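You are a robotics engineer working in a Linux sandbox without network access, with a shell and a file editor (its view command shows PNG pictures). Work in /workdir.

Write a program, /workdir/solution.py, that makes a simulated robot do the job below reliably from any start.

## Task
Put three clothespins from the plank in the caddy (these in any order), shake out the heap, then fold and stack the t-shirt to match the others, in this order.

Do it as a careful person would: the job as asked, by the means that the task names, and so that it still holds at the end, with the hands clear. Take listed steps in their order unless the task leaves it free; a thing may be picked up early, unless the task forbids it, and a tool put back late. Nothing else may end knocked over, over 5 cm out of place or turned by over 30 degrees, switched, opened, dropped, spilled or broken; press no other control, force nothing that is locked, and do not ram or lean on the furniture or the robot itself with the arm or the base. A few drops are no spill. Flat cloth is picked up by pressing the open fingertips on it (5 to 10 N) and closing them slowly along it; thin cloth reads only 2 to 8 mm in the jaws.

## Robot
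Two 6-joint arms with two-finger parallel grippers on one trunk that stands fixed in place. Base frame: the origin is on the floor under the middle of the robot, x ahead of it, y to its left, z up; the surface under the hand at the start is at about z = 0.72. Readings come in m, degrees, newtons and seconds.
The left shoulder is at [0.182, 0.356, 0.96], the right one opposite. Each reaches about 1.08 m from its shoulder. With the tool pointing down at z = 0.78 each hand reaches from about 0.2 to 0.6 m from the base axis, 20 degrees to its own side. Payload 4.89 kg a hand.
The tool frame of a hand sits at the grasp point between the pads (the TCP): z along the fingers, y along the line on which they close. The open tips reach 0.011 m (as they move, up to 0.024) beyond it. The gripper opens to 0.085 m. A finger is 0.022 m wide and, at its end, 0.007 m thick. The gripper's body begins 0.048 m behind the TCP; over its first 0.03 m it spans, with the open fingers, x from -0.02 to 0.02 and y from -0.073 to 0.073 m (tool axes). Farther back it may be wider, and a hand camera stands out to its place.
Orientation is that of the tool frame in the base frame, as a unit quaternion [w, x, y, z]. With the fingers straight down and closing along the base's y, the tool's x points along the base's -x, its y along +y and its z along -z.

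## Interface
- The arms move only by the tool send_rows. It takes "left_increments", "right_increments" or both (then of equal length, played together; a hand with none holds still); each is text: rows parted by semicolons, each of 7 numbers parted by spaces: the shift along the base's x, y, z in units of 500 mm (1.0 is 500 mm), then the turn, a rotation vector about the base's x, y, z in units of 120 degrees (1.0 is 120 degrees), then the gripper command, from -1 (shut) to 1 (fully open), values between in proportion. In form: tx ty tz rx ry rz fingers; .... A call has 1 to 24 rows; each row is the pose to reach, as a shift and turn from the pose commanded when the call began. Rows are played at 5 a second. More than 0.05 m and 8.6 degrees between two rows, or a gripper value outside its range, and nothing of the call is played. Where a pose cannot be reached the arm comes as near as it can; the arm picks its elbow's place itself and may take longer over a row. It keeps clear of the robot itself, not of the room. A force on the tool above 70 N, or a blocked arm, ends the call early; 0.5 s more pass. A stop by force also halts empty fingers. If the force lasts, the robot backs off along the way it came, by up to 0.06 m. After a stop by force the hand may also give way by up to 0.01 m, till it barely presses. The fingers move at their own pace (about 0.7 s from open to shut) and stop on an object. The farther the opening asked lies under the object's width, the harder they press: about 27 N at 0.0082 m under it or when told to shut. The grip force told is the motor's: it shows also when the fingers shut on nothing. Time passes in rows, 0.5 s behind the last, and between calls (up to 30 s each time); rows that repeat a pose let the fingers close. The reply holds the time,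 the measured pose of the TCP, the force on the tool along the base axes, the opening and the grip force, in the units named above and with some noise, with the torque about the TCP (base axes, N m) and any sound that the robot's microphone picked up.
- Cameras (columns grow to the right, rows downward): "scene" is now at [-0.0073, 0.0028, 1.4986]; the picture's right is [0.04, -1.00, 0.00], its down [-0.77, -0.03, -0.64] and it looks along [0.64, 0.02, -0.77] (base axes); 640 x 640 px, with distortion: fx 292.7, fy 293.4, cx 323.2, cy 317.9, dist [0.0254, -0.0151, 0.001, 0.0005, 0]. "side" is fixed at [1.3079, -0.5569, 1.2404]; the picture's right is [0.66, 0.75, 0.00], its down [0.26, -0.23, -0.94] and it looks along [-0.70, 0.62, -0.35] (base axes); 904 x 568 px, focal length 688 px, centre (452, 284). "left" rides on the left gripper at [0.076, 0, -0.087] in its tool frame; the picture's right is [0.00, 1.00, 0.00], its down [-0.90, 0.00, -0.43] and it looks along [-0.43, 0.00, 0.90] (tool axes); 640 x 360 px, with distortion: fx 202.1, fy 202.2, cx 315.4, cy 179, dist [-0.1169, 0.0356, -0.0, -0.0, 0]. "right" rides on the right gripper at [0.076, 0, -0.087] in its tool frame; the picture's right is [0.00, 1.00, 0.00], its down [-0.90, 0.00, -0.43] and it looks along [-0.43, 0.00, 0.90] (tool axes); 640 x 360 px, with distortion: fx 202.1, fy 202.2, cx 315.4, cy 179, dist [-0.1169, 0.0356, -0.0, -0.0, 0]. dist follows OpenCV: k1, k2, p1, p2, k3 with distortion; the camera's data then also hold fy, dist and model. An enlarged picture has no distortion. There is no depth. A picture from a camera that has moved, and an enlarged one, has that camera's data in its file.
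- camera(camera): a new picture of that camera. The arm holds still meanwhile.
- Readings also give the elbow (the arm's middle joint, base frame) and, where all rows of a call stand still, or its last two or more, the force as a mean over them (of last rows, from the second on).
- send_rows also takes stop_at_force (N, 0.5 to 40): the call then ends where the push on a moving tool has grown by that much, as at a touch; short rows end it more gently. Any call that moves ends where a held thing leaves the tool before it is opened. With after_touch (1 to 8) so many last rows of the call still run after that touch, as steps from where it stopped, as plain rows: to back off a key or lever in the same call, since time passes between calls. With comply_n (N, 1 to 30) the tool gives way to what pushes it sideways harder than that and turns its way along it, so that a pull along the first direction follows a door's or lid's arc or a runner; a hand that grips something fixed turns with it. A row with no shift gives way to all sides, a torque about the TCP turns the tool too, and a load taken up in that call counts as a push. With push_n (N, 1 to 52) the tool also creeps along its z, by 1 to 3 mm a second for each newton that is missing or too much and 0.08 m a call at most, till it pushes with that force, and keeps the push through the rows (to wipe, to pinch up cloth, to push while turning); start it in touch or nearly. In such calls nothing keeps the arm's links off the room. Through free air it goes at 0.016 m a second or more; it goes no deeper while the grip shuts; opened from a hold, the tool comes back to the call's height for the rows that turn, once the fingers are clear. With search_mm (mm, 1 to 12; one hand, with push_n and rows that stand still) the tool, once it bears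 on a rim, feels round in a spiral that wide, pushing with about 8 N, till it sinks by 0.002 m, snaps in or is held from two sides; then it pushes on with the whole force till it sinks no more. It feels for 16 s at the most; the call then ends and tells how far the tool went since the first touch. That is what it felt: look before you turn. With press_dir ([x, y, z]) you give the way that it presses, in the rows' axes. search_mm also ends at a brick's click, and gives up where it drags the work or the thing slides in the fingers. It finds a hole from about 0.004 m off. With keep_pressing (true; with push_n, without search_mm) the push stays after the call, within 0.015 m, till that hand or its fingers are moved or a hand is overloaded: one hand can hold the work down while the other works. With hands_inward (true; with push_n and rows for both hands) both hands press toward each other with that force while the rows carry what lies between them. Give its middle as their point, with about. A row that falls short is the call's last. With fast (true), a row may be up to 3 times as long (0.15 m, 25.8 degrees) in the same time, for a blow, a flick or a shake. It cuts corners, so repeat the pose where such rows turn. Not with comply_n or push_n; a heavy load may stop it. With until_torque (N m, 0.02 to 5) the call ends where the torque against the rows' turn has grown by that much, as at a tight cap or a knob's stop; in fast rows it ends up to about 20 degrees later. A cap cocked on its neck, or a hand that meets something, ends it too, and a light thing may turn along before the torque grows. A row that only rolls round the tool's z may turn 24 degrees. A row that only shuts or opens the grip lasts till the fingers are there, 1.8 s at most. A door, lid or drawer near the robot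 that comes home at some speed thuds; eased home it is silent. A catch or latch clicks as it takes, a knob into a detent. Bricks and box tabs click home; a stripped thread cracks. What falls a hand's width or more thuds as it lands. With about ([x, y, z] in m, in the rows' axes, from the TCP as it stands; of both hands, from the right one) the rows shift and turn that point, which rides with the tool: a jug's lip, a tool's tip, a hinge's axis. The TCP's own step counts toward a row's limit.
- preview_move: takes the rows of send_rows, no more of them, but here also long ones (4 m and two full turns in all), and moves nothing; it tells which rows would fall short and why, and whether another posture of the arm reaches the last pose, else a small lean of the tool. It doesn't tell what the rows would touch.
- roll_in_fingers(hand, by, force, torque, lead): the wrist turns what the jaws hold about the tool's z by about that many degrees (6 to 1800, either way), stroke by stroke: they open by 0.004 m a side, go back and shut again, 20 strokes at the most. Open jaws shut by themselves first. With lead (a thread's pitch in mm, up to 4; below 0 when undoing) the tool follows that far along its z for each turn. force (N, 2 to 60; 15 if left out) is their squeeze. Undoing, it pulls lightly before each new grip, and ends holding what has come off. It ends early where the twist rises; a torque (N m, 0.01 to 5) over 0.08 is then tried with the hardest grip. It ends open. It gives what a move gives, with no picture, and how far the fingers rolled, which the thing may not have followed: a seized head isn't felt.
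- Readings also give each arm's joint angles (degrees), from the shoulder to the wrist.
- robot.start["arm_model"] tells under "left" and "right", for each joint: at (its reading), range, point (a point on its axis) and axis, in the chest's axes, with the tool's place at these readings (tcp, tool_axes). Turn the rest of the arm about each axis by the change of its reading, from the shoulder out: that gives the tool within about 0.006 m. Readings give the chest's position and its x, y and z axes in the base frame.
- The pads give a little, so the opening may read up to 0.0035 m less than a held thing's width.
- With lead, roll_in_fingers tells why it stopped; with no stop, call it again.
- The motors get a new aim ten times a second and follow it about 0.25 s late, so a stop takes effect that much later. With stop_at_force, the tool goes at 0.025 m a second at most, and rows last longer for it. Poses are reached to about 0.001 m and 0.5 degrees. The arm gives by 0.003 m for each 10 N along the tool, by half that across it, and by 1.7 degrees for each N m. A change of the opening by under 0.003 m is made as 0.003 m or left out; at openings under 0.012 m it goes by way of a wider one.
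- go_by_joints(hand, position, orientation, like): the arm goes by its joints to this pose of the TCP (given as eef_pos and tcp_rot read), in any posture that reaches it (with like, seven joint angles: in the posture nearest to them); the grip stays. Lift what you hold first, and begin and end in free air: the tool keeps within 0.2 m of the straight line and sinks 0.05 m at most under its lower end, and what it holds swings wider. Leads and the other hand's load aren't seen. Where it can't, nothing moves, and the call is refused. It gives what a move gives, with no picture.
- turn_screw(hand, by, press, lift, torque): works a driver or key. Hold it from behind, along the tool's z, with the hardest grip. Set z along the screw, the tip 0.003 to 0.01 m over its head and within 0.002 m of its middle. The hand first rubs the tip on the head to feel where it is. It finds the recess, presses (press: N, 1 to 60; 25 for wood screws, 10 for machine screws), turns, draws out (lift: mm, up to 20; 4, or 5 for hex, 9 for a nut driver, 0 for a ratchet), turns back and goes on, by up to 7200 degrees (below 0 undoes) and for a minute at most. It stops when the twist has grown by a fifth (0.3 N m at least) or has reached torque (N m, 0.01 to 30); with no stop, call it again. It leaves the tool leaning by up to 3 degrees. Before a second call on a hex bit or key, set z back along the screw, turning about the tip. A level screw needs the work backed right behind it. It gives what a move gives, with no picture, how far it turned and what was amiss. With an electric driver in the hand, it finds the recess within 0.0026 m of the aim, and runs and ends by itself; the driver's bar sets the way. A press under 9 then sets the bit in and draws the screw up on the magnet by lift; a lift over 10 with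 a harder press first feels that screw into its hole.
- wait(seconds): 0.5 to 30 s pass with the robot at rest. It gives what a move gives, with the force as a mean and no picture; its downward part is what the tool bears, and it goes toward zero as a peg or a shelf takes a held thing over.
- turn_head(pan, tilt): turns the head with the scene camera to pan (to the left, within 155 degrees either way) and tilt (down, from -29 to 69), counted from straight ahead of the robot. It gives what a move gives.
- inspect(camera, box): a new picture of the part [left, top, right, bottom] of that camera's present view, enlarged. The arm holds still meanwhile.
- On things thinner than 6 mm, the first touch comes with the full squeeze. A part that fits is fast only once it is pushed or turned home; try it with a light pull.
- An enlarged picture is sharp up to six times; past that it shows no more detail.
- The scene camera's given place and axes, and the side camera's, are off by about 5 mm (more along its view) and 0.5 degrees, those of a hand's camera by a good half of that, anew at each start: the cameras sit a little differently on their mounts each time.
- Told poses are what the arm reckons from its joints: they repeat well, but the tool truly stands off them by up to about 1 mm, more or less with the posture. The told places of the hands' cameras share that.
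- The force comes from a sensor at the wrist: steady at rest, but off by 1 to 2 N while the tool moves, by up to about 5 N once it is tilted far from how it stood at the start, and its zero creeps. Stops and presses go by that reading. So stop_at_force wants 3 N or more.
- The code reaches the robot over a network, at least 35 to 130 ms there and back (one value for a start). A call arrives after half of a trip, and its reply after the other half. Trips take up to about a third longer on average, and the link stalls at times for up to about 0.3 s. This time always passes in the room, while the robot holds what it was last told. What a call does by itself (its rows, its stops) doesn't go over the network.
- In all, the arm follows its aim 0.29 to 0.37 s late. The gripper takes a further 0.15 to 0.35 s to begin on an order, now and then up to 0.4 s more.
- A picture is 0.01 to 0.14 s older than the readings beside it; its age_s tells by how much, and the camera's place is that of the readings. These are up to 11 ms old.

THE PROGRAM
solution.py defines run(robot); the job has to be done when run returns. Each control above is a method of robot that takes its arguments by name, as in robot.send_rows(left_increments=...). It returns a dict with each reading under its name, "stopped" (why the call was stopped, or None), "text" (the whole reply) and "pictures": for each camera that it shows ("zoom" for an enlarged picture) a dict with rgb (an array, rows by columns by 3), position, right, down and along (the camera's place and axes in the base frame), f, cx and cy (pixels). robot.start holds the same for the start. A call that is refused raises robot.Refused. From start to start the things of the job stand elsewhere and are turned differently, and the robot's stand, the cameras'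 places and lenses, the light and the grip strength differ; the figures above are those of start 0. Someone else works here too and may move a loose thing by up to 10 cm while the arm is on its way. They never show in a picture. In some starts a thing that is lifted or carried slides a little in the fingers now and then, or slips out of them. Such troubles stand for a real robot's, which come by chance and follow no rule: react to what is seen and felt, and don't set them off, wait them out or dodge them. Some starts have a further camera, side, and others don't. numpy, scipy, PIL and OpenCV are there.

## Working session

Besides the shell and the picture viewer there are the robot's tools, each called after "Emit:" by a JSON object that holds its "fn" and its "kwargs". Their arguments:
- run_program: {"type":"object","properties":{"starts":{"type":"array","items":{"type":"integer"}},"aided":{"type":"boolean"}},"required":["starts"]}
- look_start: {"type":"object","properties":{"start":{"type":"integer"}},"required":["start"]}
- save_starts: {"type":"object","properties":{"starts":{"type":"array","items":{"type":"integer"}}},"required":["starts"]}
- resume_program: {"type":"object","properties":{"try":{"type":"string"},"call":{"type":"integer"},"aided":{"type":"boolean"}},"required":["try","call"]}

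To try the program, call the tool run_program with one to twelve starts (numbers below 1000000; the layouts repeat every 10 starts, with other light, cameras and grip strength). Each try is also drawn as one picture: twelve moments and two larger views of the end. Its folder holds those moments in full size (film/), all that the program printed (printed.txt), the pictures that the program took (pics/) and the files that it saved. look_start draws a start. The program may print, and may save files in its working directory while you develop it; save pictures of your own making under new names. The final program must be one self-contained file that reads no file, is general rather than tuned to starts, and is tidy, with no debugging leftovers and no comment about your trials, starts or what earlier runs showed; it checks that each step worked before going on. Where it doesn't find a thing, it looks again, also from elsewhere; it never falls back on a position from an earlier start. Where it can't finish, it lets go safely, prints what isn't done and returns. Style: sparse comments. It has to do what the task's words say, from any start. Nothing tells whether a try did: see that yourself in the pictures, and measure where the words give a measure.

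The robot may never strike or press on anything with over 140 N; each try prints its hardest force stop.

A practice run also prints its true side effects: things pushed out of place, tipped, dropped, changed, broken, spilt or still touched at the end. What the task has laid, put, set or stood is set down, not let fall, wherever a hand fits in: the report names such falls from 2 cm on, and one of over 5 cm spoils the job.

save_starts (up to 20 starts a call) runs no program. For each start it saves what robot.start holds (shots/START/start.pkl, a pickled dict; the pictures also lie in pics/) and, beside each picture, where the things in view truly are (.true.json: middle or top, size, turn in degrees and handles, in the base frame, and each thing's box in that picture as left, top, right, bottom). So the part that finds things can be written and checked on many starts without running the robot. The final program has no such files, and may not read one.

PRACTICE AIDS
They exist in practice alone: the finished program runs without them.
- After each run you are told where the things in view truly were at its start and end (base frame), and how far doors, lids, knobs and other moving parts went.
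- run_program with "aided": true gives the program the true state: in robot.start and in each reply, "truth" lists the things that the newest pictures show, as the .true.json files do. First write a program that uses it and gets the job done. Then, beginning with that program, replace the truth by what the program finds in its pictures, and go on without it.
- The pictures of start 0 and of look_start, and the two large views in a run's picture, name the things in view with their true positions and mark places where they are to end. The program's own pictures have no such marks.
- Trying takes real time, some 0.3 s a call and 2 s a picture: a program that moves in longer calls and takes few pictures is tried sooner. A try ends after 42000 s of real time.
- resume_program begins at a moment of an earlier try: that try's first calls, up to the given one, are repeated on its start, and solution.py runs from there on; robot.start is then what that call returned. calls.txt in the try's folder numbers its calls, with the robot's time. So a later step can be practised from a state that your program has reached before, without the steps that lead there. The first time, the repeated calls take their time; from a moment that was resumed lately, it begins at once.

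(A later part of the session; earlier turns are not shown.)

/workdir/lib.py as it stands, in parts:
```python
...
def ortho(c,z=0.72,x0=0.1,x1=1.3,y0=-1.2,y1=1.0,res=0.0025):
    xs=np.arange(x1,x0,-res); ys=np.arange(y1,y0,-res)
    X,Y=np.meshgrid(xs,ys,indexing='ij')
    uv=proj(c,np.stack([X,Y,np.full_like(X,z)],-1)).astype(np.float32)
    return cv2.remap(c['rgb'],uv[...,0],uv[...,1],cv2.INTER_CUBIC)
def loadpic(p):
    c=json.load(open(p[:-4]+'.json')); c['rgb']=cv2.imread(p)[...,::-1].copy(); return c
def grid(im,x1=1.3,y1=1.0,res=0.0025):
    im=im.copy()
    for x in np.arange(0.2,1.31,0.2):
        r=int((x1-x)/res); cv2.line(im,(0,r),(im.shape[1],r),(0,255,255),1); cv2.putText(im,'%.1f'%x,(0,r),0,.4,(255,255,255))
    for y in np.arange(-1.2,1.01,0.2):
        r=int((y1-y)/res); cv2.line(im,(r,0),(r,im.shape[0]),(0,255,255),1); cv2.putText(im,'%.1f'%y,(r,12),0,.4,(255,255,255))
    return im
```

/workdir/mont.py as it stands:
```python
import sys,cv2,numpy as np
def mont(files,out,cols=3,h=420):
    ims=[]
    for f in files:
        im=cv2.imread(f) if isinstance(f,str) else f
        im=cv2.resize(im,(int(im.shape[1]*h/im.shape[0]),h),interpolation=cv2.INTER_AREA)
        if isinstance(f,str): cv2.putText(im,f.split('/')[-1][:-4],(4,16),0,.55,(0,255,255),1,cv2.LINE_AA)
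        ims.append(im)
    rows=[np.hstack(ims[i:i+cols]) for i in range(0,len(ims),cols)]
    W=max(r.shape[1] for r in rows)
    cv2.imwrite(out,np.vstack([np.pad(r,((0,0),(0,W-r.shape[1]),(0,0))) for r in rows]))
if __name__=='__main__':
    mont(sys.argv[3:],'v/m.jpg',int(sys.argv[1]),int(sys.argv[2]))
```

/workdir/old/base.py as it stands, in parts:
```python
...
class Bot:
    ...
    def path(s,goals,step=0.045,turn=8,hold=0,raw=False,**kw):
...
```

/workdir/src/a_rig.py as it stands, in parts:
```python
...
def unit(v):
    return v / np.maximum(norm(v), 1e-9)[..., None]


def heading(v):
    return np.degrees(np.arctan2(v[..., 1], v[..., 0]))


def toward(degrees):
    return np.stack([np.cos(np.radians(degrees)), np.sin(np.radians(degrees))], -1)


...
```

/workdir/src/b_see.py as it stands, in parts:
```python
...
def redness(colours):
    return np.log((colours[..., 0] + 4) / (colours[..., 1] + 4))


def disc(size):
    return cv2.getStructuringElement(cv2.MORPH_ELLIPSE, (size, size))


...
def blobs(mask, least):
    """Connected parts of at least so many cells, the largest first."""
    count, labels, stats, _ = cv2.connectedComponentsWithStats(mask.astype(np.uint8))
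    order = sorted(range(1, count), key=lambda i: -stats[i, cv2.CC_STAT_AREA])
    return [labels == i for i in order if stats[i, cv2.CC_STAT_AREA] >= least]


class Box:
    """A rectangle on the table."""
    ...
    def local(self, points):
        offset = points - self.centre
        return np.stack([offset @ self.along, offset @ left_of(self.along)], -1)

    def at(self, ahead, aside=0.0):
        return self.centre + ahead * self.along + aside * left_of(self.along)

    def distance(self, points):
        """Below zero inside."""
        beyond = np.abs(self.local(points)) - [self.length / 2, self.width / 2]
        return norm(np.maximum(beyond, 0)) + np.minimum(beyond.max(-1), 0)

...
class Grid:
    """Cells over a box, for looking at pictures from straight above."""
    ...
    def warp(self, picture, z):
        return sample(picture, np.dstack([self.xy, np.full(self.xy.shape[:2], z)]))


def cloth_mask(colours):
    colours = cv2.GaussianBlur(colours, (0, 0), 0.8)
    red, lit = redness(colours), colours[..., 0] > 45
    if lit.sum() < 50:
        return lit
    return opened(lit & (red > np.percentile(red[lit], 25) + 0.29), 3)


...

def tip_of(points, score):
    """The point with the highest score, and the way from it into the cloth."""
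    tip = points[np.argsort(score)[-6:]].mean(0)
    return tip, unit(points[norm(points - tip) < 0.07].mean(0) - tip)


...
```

View /workdir/v/m.jpg

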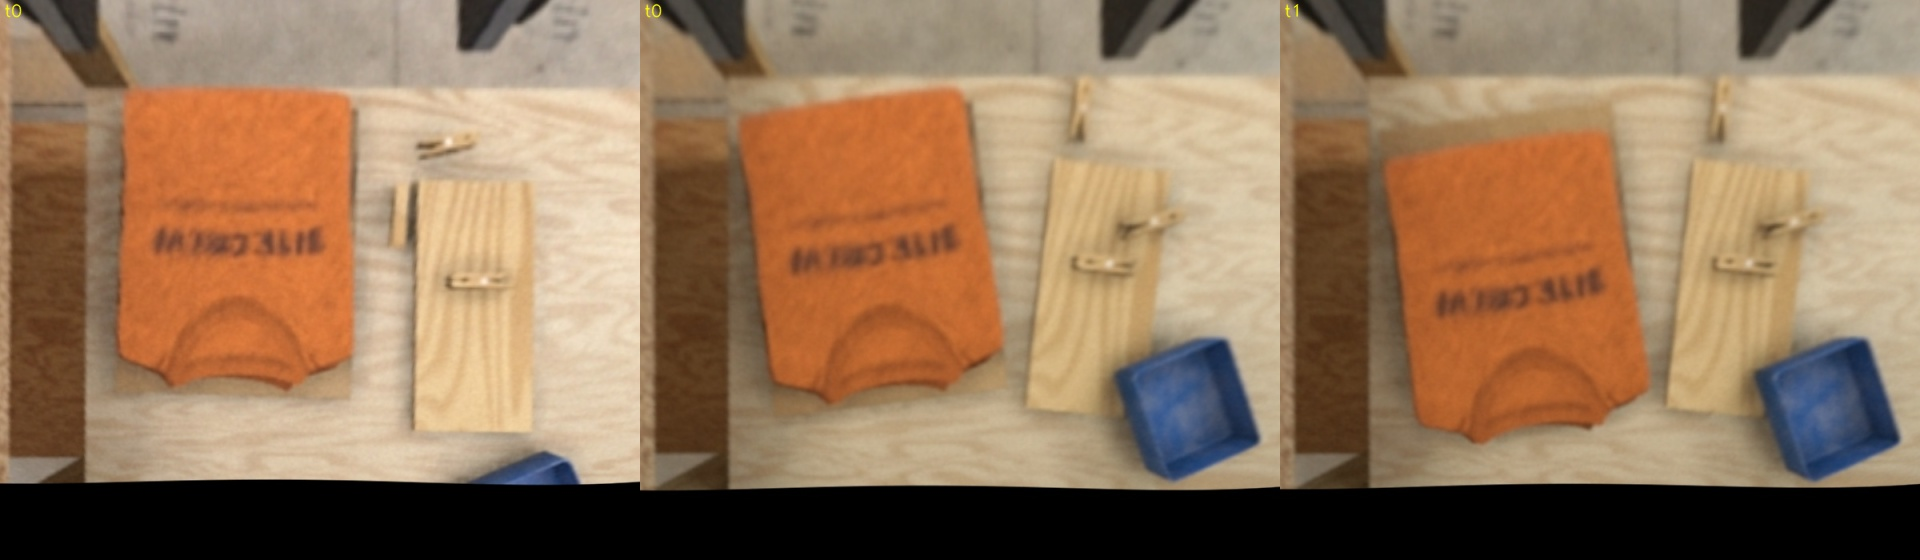

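View /workdir/runs/007_start1/film.png

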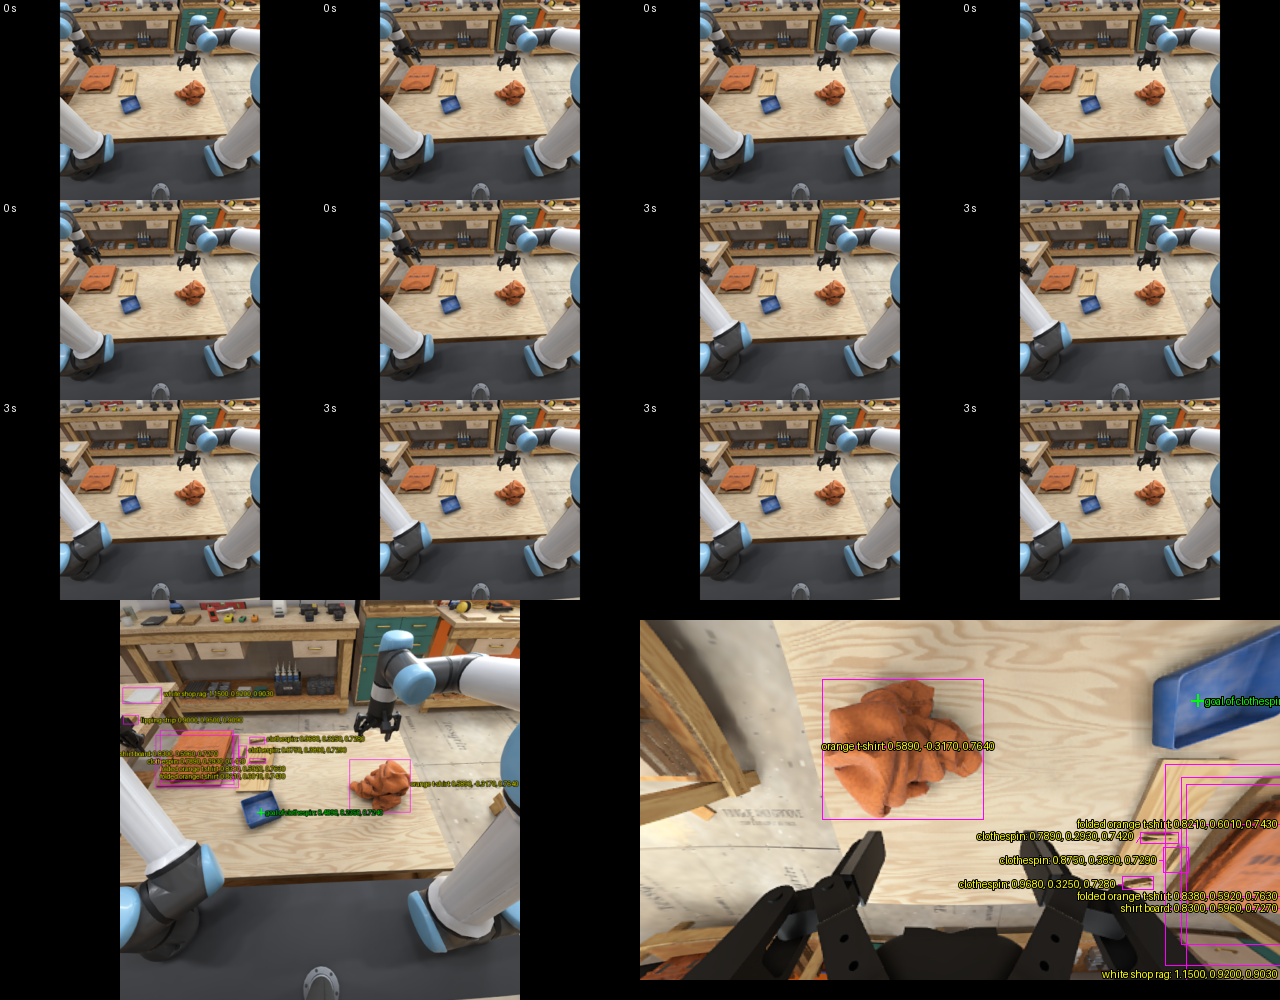

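```bash
cd /workdir; for s in 0 3 8 7 9; do echo == $s; grep -v truth runs/006_start$s/log.txt | awk '/> lay_by_side/,/> lay_by_hem/' | cut -c1-190; done; sed -n 25,45p runs/006_start8/calls.txt | cut -c1-150
```

```text
== 0
> lay_by_side 
  [20 send w146 t53.1+4.6] rows 14 l [ 0.6   -0.007  1.422] F[-0.4 -0.4 -0.2] g0.0043/27 r [ 0.792 -0.376  1.421] F[ 1.  -0.8  0.4] g0.0041/4
> tauten [ 0.709 -0.195] [-0.469  0.883] 1.4 0.4137815629980978 0.68 
  [21 send w61 t57.7+2.1] rows 2 l [0.59  0.014 1.421] F[ 0.4 -1.1 -0.4] g0.0043/27 r [ 0.804 -0.397  1.42 ] F[ 0.5 -0.6  1. ] g0.0041/5
  [22 send w36 t59.8+1.3] rows 2 l [0.584 0.027 1.422] F[ 0.7 -2.   0.1] g0.0043/27 r [ 0.811 -0.41   1.419] F[-0.2 -0.4  0.8] g0.0041/5
< tauten 0.49378156299809783
  [23 came w5 t61.1+0.0] 
  [24 insp w5 t61.1+0.0] 
snap 5 taut
> front_shows [ 0.709 -0.195] [-0.469  0.883] 0.49378156299809783 1.4 
  [25 came w6 t61.1+0.0] 
< front_shows True
  [26 send w141 t61.1+5.6] rows 21 l [ 0.372 -0.095  0.774] F[ 1.2 -0.4  0.4] g0.0043/27 r [ 0.604 -0.53   0.774] F[0.3 0.8 0.2] g0.0041/5
  [27 send w102 t66.7+4.4] rows 9 l [ 0.751 -0.002  1.163] F[0.3 0.1 0. ] g0.0847/0 r [ 0.566 -0.332  1.164] F[-0.2 -0.5  0.3] g0.0853/0
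  [28 came w2 t71.1+0.0] 
  [29 came w1 t71.1+0.0] 
see 6 ('left', 'right') area 0.232 ink 0.00000
  [30 came w2 t71.1+0.0] 
  [31 insp w2 t71.1+0.0] 
snap 7 side
> lay_by_hem 
== 3
> lay_by_side 
  [19 send w163 t43.5+4.5] rows 14 l [0.764 0.288 1.421] F[-0.5 -0.1  0.2] g0.0036/17 r [ 0.564 -0.1    1.424] F[ 0.8  0.7 -2.5] g0.0056/15
> tauten [0.674 0.095] [0.469 0.883] 1.4 0.43635374214324363 0.68 
  [20 send w55 t48.0+2.0] rows 2 l [0.775 0.31  1.42 ] F[-0.7 -0.6  0.1] g0.0036/17 r [ 0.555 -0.121  1.424] F[ 0.5  1.  -2.1] g0.0056/14
  [21 send w36 t50.0+1.3] rows 2 l [0.782 0.322 1.42 ] F[-1.  -0.2  0.1] g0.0036/17 r [ 0.548 -0.134  1.423] F[ 1.3  1.9 -2.5] g0.0056/15
  [22 send w39 t51.3+1.2] rows 2 l [0.789 0.336 1.42 ] F[-1.8 -2.1  0.4] g0.0036/17 r [ 0.542 -0.147  1.423] F[ 1.8  1.6 -2.2] g0.0056/15
< tauten 0.5463537421432436
  [23 came w6 t52.5+0.0] 
  [24 insp w6 t52.5+0.0] 
snap 5 taut
> front_shows [0.674 0.095] [0.469 0.883] 0.5463537421432436 1.4 
  [25 came w6 t52.5+0.0] 
< front_shows True
  [26 send w171 t52.5+5.4] rows 21 l [0.581 0.454 0.774] F[ 0.1 -1.   0. ] g0.0036/17 r [ 0.325 -0.029  0.774] F[1.  0.7 0.1] g0.0056/15
  [27 send w88 t57.9+3.3] rows 8 l [0.524 0.222 1.165] F[ 0.   0.  -0.2] g0.0848/0 r [ 0.715 -0.107  1.164] F[-0.1  0.6  0.3] g0.0848/0
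  [28 came w6 t61.2+0.0] 
  [29 came w6 t61.2+0.0] 
see 6 ('left', 'right') area 0.243 ink 0.00305
  [30 came w7 t61.2+0.0] 
  [31 insp w5 t61.2+0.0] 
snap 7 side
> lay_by_hem 
== 8
> lay_by_side 
  [21 send w128 t53.5+4.6] rows 14 l [0.604 0.142 1.424] F[ 0.1 -0.3  0.2] g0.0035/36 r [ 0.792 -0.228  1.42 ] F[-0.7  0.7  0.5] g0.0032/6
> tauten [ 0.71  -0.043] [-0.469  0.883] 1.4 0.4173755113400753 0.68 
  [22 send w49 t58.1+2.2] rows 2 l [0.594 0.165 1.424] F[ 0.7 -1.2  0. ] g0.0035/36 r [ 0.805 -0.251  1.419] F[-1.1  1.6  0.6] g0.0032/6
  [23 send w28 t60.3+1.2] rows 2 l [0.587 0.177 1.424] F[ 1.2 -1.5  0.1] g0.0035/35 r [ 0.811 -0.263  1.419] F[-1.4  1.9  0.2] g0.0032/6
< tauten 0.4973755113400753
  [24 came w4 t61.5+0.0] 
  [25 insp w5 t61.5+0.0] 
snap 5 taut
> front_shows [ 0.71  -0.043] [-0.469  0.883] 0.4973755113400753 1.4 
  [26 came w6 t61.5+0.0] 
< front_shows True
  [27 send w131 t61.5+5.4] rows 21 l [0.372 0.059 0.774] F[ 1.2 -0.7  0.5] g0.0035/36 r [ 0.605 -0.38   0.774] F[0.1 0.8 0.9] g0.0032/6
  [28 send w53 t66.9+3.5] rows 8 l [0.755 0.151 1.165] F[-0.1  0.4  0.1] g0.0851/0 r [ 0.565 -0.179  1.164] F[0.3 0.4 0.1] g0.0851/0
  [29 came w2 t70.4+0.0] 
  [30 came w1 t70.4+0.0] 
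see 6 ('left', 'right') area 0.262 ink 0.00000
  [31 came w2 t70.4+0.0] 
  [32 insp w2 t70.4+0.0] 
snap 7 side
> lay_by_hem 
== 7
> lay_by_side 
  [20 send w128 t54.2+4.6] rows 14 l [ 0.571 -0.166  1.419] F[ 1.6 -1.2 -0.6] g0.0032/24 r [ 0.708 -0.556  1.423] F[ 1.3 -1.2 -0.5] g0.0036/7
> tauten [ 0.65  -0.369] [-0.331  0.944] 1.4 0.4070114298198136 0.68 
  [21 send w47 t58.8+2.0] rows 2 l [ 0.563 -0.144  1.419] F[ 1.1 -1.1  0. ] g0.0032/24 r [ 0.717 -0.579  1.422] F[ 0.5 -0.3 -0.6] g0.0036/6
  [22 send w25 t60.8+1.1] rows 2 l [ 0.559 -0.13   1.42 ] F[ 1.8 -1.8 -0.5] g0.0032/24 r [ 0.721 -0.594  1.421] F[ 0.7 -0.5 -0.4] g0.0036/6
  [23 send w28 t61.9+1.1] rows 2 l [ 0.555 -0.117  1.42 ] F[ 1.1 -1.9 -0.2] g0.0032/24 r [ 0.726 -0.607  1.421] F[ 0.5 -0.2 -0.6] g0.0036/6
  [24 send w30 t63.0+1.1] rows 2 l [ 0.55  -0.103  1.421] F[ 1.3 -2.8 -0.5] g0.0032/24 r [ 0.73  -0.621  1.421] F[0.1 0.6 0. ] g0.0036/6
< tauten 0.5470114298198137
  [25 came w3 t64.1+0.0] 
  [26 insp w3 t64.1+0.0] 
snap 5 taut
> front_shows [ 0.65  -0.369] [-0.331  0.944] 0.5470114298198137 1.4 
  [27 came w4 t64.1+0.0] 
< front_shows True
  [28 send w140 t64.1+6.0] rows 21 l [ 0.324 -0.193  0.775] F[ 0.9 -0.6  0.9] g0.0032/24 r [ 0.506 -0.709  0.774] F[0.4 1.  0.4] g0.0036/6
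  [29 send w71 t70.1+4.4] rows 9 l [ 0.686 -0.161  1.162] F[ 0.8 -0.5  0.4] g0.0852/0 r [ 0.513 -0.502  1.164] F[0.5 0.1 0.4] g0.0848/0
  [30 came w2 t74.5+0.0] 
  [31 came w1 t74.5+0.0] 
see 6 ('left', 'right') area 0.247 ink 0.00000
  [32 came w2 t74.5+0.0] 
  [33 insp w1 t74.5+0.0] 
snap 7 side
> lay_by_hem 
== 9
> lay_by_side 
  [19 send w146 t47.4+4.8] rows 15 l [ 0.561 -0.04   1.422] F[ 0.6  0.5 -2.8] g0.0032/27 r [ 0.755 -0.41   1.421] F[-1.2 -0.4  0.3] g0.0044/5
> tauten [ 0.669 -0.229] [-0.469  0.883] 1.4 0.41503540549888485 0.68 
  [20 send w34 t52.2+1.0] rows 2 l [ 0.551 -0.019  1.422] F[ 0.1  0.  -2.2] g0.0032/28 r [ 0.766 -0.432  1.421] F[-1.6 -0.2 -0.2] g0.0044/6
  [21 send w38 t53.2+1.1] rows 2 l [ 0.544 -0.006  1.422] F[ 0.  -0.7 -1.5] g0.0032/27 r [ 0.773 -0.444  1.421] F[-1.4  0.1  0.5] g0.0044/6
  [22 send w35 t54.3+1.1] rows 2 l [0.538 0.007 1.423] F[ 0.7 -1.1 -2.3] g0.0032/27 r [ 0.779 -0.457  1.421] F[-1.9  0.9  0.3] g0.0044/5
< tauten 0.5250354054988848
  [23 came w5 t55.4+0.0] 
  [24 insp w4 t55.4+0.0] 
snap 5 taut
> front_shows [ 0.669 -0.229] [-0.469  0.883] 0.5250354054988848 1.4 
  [25 came w5 t55.4+0.0] 
< front_shows True
  [26 send w165 t55.4+6.0] rows 21 l [ 0.325 -0.114  0.774] F[ 1.1 -0.4 -0.3] g0.0032/27 r [ 0.571 -0.578  0.775] F[0.4 0.7 0.1] g0.0044/5
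  [27 send w96 t61.4+4.1] rows 9 l [ 0.712 -0.036  1.164] F[ 0.   0.3 -0.8] g0.0853/0 r [ 0.526 -0.366  1.164] F[-0.3 -0.4 -0.3] g0.0853/0
  [28 came w2 t65.5+0.0] 
  [29 came w2 t65.5+0.0] 
see 6 ('left', 'right') area 0.259 ink 0.00425
  [30 came w2 t65.5+0.0] 
  [31 insp w2 t65.5+0.0] 
snap 7 side
> lay_by_hem 
25 61.7 s inspect
26 61.8 s camera
27 66.9 s send_rows
28 70.4 s send_rows
29 70.6 s camera
30 70.7 s camera
31 70.9 s camera
32 71.0 s inspect
33 76.7 s send_rows
34 81.6 s send_rows
35 87.2 s send_rows
36 90.5 s send_rows
37 90.7 s camera
38 90.8 s camera
39 90.9 s camera
40 91.1 s inspect
41 96.5 s send_rows
42 100.9 s send_rows
43 106.4 s send_rows
44 109.6 s send_rows
45 109.7 s camera
```

```bash
cd /workdir; for s in 0 3 7 9; do ls runs/006_start$s/d0[3-9]*.jpg | tr '\n' ' '; echo; done; python3 mont.py 4 430 $(for s in 0 3 7 9; do ls runs/006_start$s/d0*taut.jpg | tail -1;  ls runs/006_start$s/d*side.jpg runs/006_start$s/d*trouble.jpg 2>/dev/null| head -1; done)
```

```text
runs/006_start0/d03_taut.jpg runs/006_start0/d04_see.jpg runs/006_start0/d05_taut.jpg runs/006_start0/d06_see.jpg runs/006_start0/d07_side.jpg runs/006_start0/d08_see.jpg runs/006_start0/d09_flat.jpg 
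runs/006_start3/d03_taut.jpg runs/006_start3/d04_see.jpg runs/006_start3/d05_taut.jpg runs/006_start3/d06_see.jpg runs/006_start3/d07_side.jpg runs/006_start3/d08_see.jpg runs/006_start3/d09_flat.jpg 
runs/006_start7/d03_taut.jpg runs/006_start7/d04_see.jpg runs/006_start7/d05_taut.jpg runs/006_start7/d06_see.jpg runs/006_start7/d07_side.jpg runs/006_start7/d08_trouble.jpg 
runs/006_start9/d03_taut.jpg runs/006_start9/d04_see.jpg runs/006_start9/d05_taut.jpg runs/006_start9/d06_see.jpg runs/006_start9/d07_side.jpg runs/006_start9/d08_see.jpg runs/006_start9/d09_trouble.jpg 
```

View /workdir/v/m.jpg

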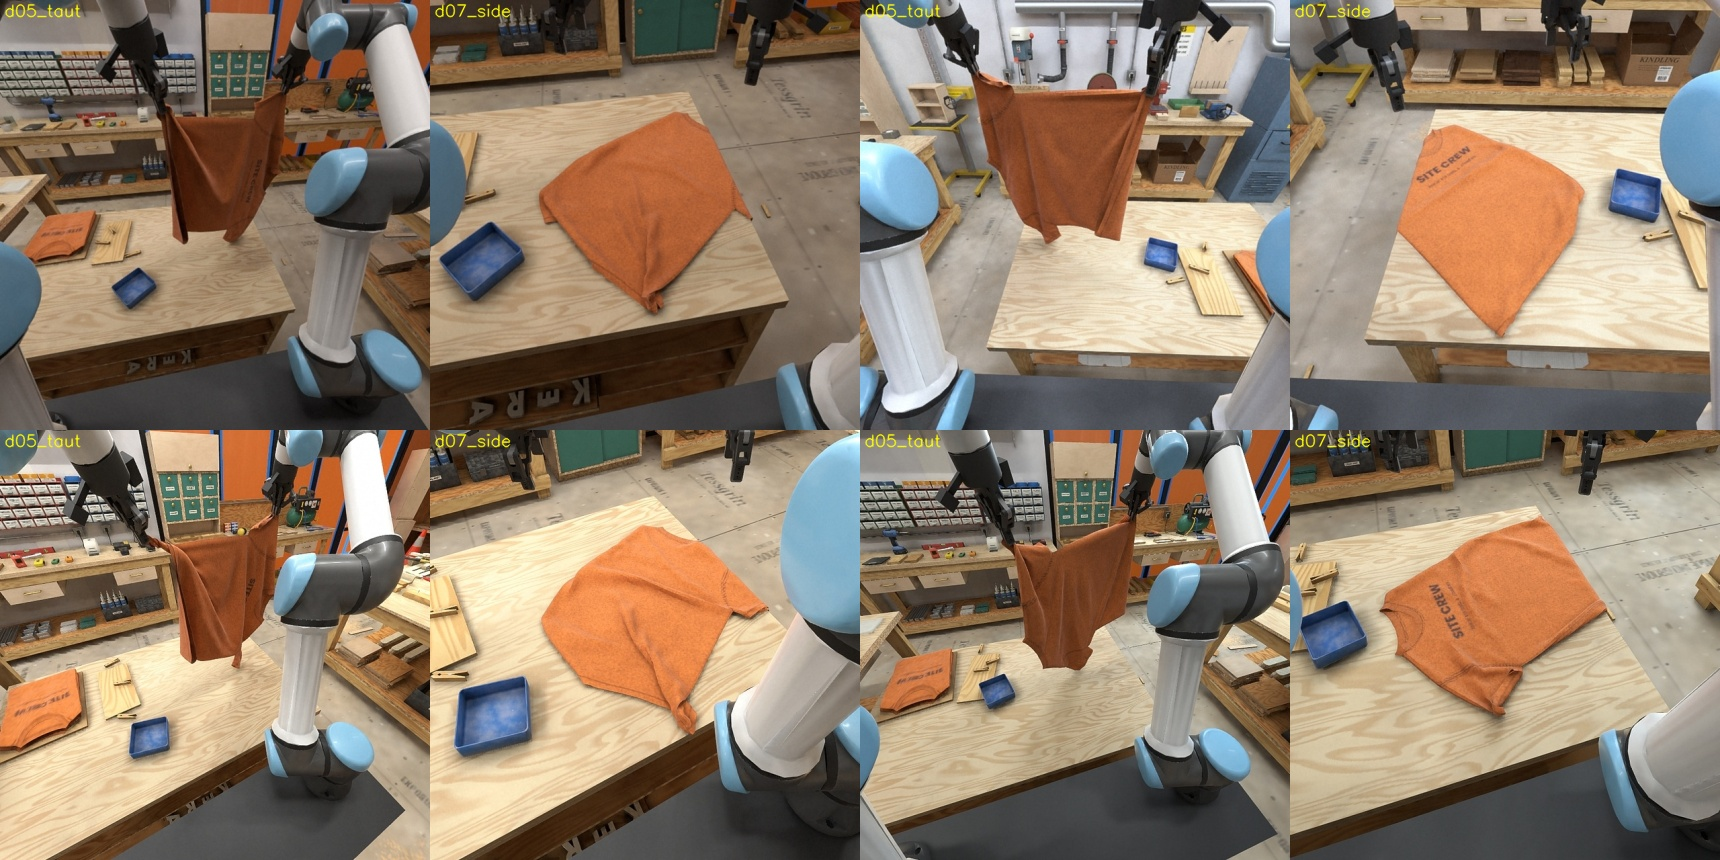

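```bash
cd /workdir; ls runs/006_start3/pics runs/006_start9/pics | tr '\n' ' '; grep -n "truth" runs/006_start3/log.txt | cut -c1-420 | sed -n 6,12p;  grep -n "truth" runs/006_start9/log.txt | cut -c1-420 | sed -n 6,8p
```

```text
runs/006_start3/pics: 000_left.json 000_left.png 000_right.json 000_right.png 000_scene.json 000_scene.png 000_side.json 000_side.png 004_left.json 004_left.png 010_right.json 010_right.png 016_scene.json 016_scene.png 017_zoom.json 017_zoom.png 021_left.json 021_left.png 028_scene.json 028_scene.png 029_zoom.json 029_zoom.png 030_scene.json 030_scene.png 034_left.json 034_left.png 035_right.json 035_right.png 036_scene.json 036_scene.png 037_zoom.json 037_zoom.png 045_left.json 045_left.png 046_right.json 046_right.png 047_scene.json 047_scene.png 048_zoom.json 048_zoom.png 055_left.json 055_left.png 056_right.json 056_right.png 062_left.json 062_left.png 063_right.json 063_right.png 064_scene.json 064_scene.png 065_zoom.json 065_zoom.png 070_left.json 070_left.png 071_right.json 071_right.png 072_scene.json 072_scene.png 073_zoom.json 073_zoom.png 081_scene.json 081_scene.png 082_zoom.json 082_zoom.png 084_scene.json 084_scene.png 085_zoom.json 085_zoom.png 087_scene.json 087_scene.png 088_zoom.json 088_zoom.png 089_right.json 089_right.png  runs/006_start9/pics: 000_left.json 000_left.png 000_right.json 000_right.png 000_scene.json 000_scene.png 000_side.json 000_side.png 004_right.json 004_right.png 010_left.json 010_left.png 017_scene.json 017_scene.png 018_zoom.json 018_zoom.png 022_right.json 022_right.png 030_scene.json 030_scene.png 031_zoom.json 031_zoom.png 032_scene.json 032_scene.png 036_left.json 036_left.png 037_right.json 037_right.png 038_scene.json 038_scene.png 039_zoom.json 039_zoom.png 042_left.json 042_left.png 043_right.json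 043_right.png 044_scene.json 044_scene.png 045_zoom.json 045_zoom.png 57:   truth {'centre': [0.664, 0.113, 0.711], 'corners': [[0.509, 0.326, 0.619], [0.264, 0.014, 0.726], [0.674, -0.22, 0.725], [0.98, 0.215, 0.728]], 'top_z': 0.748, 'own_corners': [[0.264, 0.014, 0.726], [0.62, -0.155, 0.721], [0.758, 0.157, 0.721], [0.548, 0.314, 0.54]], 'lies_open': 0.71, 'neck': [0.886, 0.316, 0.701]}
61:   truth {'centre': [0.664, 0.113, 0.711], 'corners': [[0.509, 0.328, 0.62], [0.264, 0.014, 0.726], [0.674, -0.22, 0.725], [0.98, 0.215, 0.728]], 'top_z': 0.748, 'own_corners': [[0.264, 0.014, 0.726], [0.62, -0.155, 0.721], [0.758, 0.157, 0.721], [0.548, 0.318, 0.54]], 'lies_open': 0.71, 'neck': [0.886, 0.316, 0.701]}
76:   truth {'centre': [0.622, -0.057, 0.727], 'corners': [[0.325, 0.245, 0.722], [0.338, -0.242, 0.749], [0.917, -0.221, 0.722], [0.886, 0.188, 0.731]], 'top_z': 0.766, 'own_corners': [[0.325, 0.245, 0.722], [0.376, -0.19, 0.722], [0.759, -0.29, 0.721], [0.857, 0.161, 0.721]], 'lies_open': 0.82, 'neck': [0.917, -0.14, 0.722]}
80:   truth {'centre': [0.622, -0.057, 0.727], 'corners': [[0.325, 0.245, 0.722], [0.338, -0.242, 0.749], [0.917, -0.221, 0.722], [0.886, 0.188, 0.731]], 'top_z': 0.766, 'own_corners': [[0.325, 0.245, 0.722], [0.376, -0.19, 0.722], [0.759, -0.29, 0.721], [0.857, 0.161, 0.721]], 'lies_open': 0.82, 'neck': [0.917, -0.14, 0.722]}
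93:   truth {'centre': [0.623, -0.067, 0.728], 'corners': [[0.365, 0.243, 0.722], [0.328, -0.217, 0.726], [0.918, -0.22, 0.724], [0.93, 0.02, 0.727]], 'top_z': 0.76, 'own_corners': [[0.365, 0.243, 0.722], [0.379, -0.185, 0.722], [0.787, -0.172, 0.74], [0.813, -0.054, 0.735]], 'lies_open': 0.58, 'neck': [0.917, -0.14, 0.722]}
103:   truth {'centre': [0.622, -0.07, 0.728], 'corners': [[0.318, 0.138, 0.736], [0.328, -0.217, 0.726], [0.918, -0.22, 0.724], [0.929, 0.02, 0.727]], 'top_z': 0.761, 'own_corners': [[0.358, 0.065, 0.749], [0.379, -0.185, 0.722], [0.787, -0.172, 0.74], [0.812, -0.054, 0.735]], 'lies_open': 0.55, 'neck': [0.917, -0.14, 0.722]}
107:   truth {'centre': [0.622, -0.07, 0.728], 'corners': [[0.318, 0.138, 0.736], [0.328, -0.217, 0.726], [0.918, -0.22, 0.724], [0.929, 0.02, 0.727]], 'top_z': 0.761, 'own_corners': [[0.358, 0.065, 0.749], [0.379, -0.185, 0.722], [0.787, -0.172, 0.74], [0.812, -0.054, 0.735]], 'lies_open': 0.55, 'neck': [0.917, -0.14, 0.722]}
57:   truth {'centre': [0.645, -0.229, 0.722], 'corners': [[0.561, -0.555, 0.646], [0.961, -0.493, 0.732], [0.682, 0.106, 0.722], [0.306, -0.131, 0.742]], 'top_z': 0.762, 'own_corners': [[0.561, -0.555, 0.646], [0.958, -0.496, 0.722], [0.656, -0.16, 0.721], [0.31, -0.146, 0.736]], 'lies_open': 0.76, 'neck': [0.61, 0.068, 0.722]}
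61:   truth {'centre': [0.645, -0.229, 0.722], 'corners': [[0.561, -0.555, 0.646], [0.961, -0.493, 0.732], [0.682, 0.106, 0.722], [0.306, -0.131, 0.742]], 'top_z': 0.762, 'own_corners': [[0.561, -0.555, 0.646], [0.958, -0.496, 0.722], [0.656, -0.16, 0.721], [0.31, -0.146, 0.736]], 'lies_open': 0.76, 'neck': [0.61, 0.068, 0.722]}
74:   truth {'centre': [0.645, -0.229, 0.722], 'corners': [[0.561, -0.555, 0.646], [0.961, -0.493, 0.732], [0.682, 0.106, 0.722], [0.306, -0.131, 0.742]], 'top_z': 0.762, 'own_corners': [[0.561, -0.555, 0.646], [0.958, -0.496, 0.722], [0.656, -0.16, 0.721], [0.31, -0.146, 0.736]], 'lies_open': 0.76, 'neck': [0.61, 0.068, 0.722]}
```

```bash
cd /workdir; cat > /tmp/o.py <<'E'
import sys; sys.path.insert(0,'/workdir')
from lib import *; from mont import mont
ims=[]
for r,fs,(x0,x1,y0,y1) in (('006_start9',('036_left','037_right'),(.2,1.05,-.6,.2)),('006_start3',('034_left','035_right'),(.2,1.05,-.35,.45))):
    for f in fs:
        c=loadpic(f'/workdir/runs/{r}/pics/{f}.png'); im=ortho(c,0.724,x0,x1,y0,y1,0.00125)[...,::-1].copy()
        for x in np.arange(.2,1.1,.1):
            for y in np.arange(-.6,.5,.1): cv2.circle(im,(int((y1-y)/.00125),int((x1-x)/.00125)),1,(255,255,255),-1)
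        ims.append(im)
mont(ims,'/workdir/v/m.jpg',2,680)
E
python3 /tmp/o.py
```

```text
(no output)
```

View /workdir/v/m.jpg

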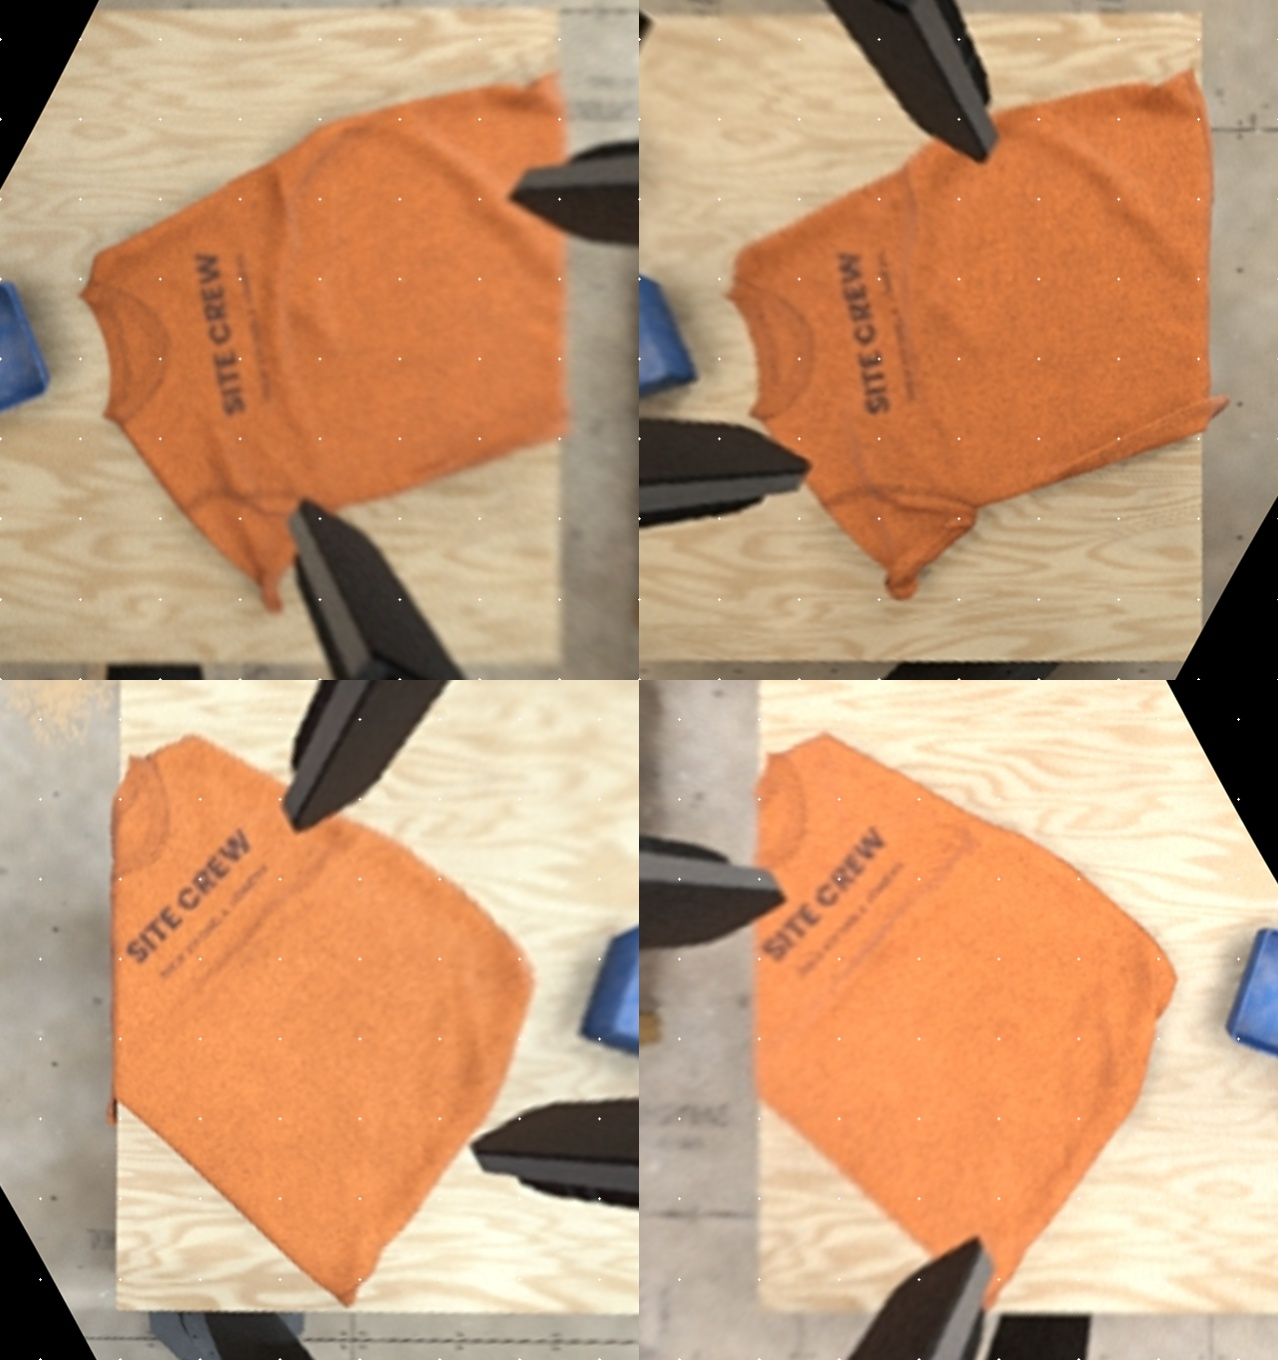

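```bash
cd /workdir; cat > /tmp/pr.py <<'E'
import sys,types; sys.path.insert(0,'/workdir')
from lib import *; from mont import mont
m=types.ModuleType('s'); exec(open('/workdir/src/a_rig.py').read()+open('/workdir/src/b_see.py').read(),m.__dict__)
g=m.Grid(m.Box((.65,0),(1,0),.83,1.4),.003)
ims=[]
for r,fs in (('006_start9',('036_left','037_right')),('006_start3',('034_left','035_right')),('006_start8',('038_left','039_right')),('006_start8',('082_left','083_right')),('006_start3',('045_left','046_right')),('006_start3',('062_left','063_right'))):
    ink=0;mask=False
    for f in fs:
        c=loadpic(f'/workdir/runs/{r}/pics/{f}.png'); col=g.warp(c,.724); k=m.cloth_mask(col); i=m.ink_of(col,k,g.cell); ink=np.maximum(ink,i); mask=mask|k
    mask=m.blobs(mask,400)[0]
    import time; t=time.time(); fr,sc=m.find_print(ink*mask,g,g.xy[mask].mean(0)); print(r,fs,sc,fr and (fr.centre.round(3),m.heading(fr.along).round(1)),time.time()-t)
    im=np.dstack([mask*60+np.clip(ink*600,0,195)]*3).astype(np.uint8)
    if fr:
        P=lambda p:tuple(int(v) for v in np.round((p-g.xy[0,0])/g.cell)[::-1]); cv2.line(im,P(fr.at(0,-.1)),P(fr.at(0,.1)),(0,0,255)); cv2.line(im,P(fr.at(0)),P(fr.at(.4)),(0,255,0))
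    ims.append(im[::-1,::-1].copy())
mont(ims,'/workdir/v/m.jpg',3,380)
E
python3 - <<'E'
s=open('/workdir/src/b_see.py').read()
s=s.replace('''def tip_of(''','''def ink_of(colours, mask, cell):
    """How much darker than around it the cloth is where it is also less red, as lettering is and shadows are not."""
    colours = cv2.GaussianBlur(colours, (0, 0), 0.7)
    inner = cv2.erode(cv2.morphologyEx(mask.astype(np.uint8), cv2.MORPH_CLOSE, disc(int(0.035 / cell) | 1)), disc(5)) > 0
    around = cv2.medianBlur(np.clip(colours, 0, 255).astype(np.uint8), int(0.09 / cell) | 1).astype(np.float32)
    dark = 1 - colours[..., 0] / (around[..., 0] + 1)
    return np.clip(dark, 0, 0.3) * (inner & (dark > 0.1) & (redness(colours) < redness(around) - 0.02))


def find_print(ink, grid, body):
    """The frame of the line of lettering, pointing to the side of the garment's middle; and how clear it is."""
    points, weights = grid.xy[ink > 0], ink[ink > 0] * grid.cell ** 2 / 0.3
    best, frame = 0, None
    for angle in np.arange(0, 180, 3.0) if len(points) > 20 else []:
        axes = Box(points.mean(0), toward(angle), 0, 0)
        cells = np.clip(np.round(axes.local(points) / 0.004).astype(int) + 150, 0, 299)
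        image = np.zeros((300, 300), np.float32)
        np.add.at(image, tuple(cells.T), weights)
        band = cv2.boxFilter(image, -1, (int(PRINT_LENGTH / 0.004) | 1, 7), normalize=False)
        _, score, _, (column, row) = cv2.minMaxLoc(band - 0.5 * (np.roll(band, 7, 0) + np.roll(band, -7, 0)))
        if score > best:
            best, frame = score, Box(axes.at((row - 150) * 0.004, (column - 150) * 0.004), axes.along, 0.036, PRINT_LENGTH + 0.03)
    if frame is None:
        return None, 0
    for _ in range(2):
        inside = frame.distance(points) < 0
        ahead, aside = frame.local(points[inside]).T
        slope, offset = np.polyfit(aside, ahead, 1, w=np.sqrt(weights[inside]))
        middle = np.percentile(aside, [2, 98]).mean()
        frame.centre, frame.along = frame.at(offset + slope * middle, middle), unit(frame.at(1, -slope) - frame.centre)
    frame.along = frame.along * np.sign(frame.local(body)[0])
    return frame, best / (0.028 * PRINT_LENGTH)


def tip_of(''')
s='PRINT_LENGTH = 0.205\n\n\n'+s
open('/workdir/src/b_see.py','w').write(s)
E
python3 /tmp/pr.py
```

```text
006_start9 ('036_left', '037_right') 0.6896932852756271 (array([ 0.632, -0.076]), np.float64(-79.2)) 0.03870558738708496
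006_start3 ('034_left', '035_right') 0.5578701319465031 (array([0.782, 0.213]), np.float64(-131.6)) 0.03565073013305664
006_start8 ('038_left', '039_right') 0.03676322089647712 (array([ 0.766, -0.263]), np.float64(151.9)) 0.021139860153198242
006_start8 ('082_left', '083_right') 0.02370895633314986 (array([0.649, 0.047]), np.float64(1.0)) 0.020163297653198242
006_start3 ('045_left', '046_right') 0.613818929988229 (array([ 0.762, -0.1  ]), np.float64(166.7)) 0.02210235595703125
006_start3 ('062_left', '063_right') 0.12388676185913723 (array([ 0.758, -0.11 ]), np.float64(165.6)) 0.020483970642089844
```

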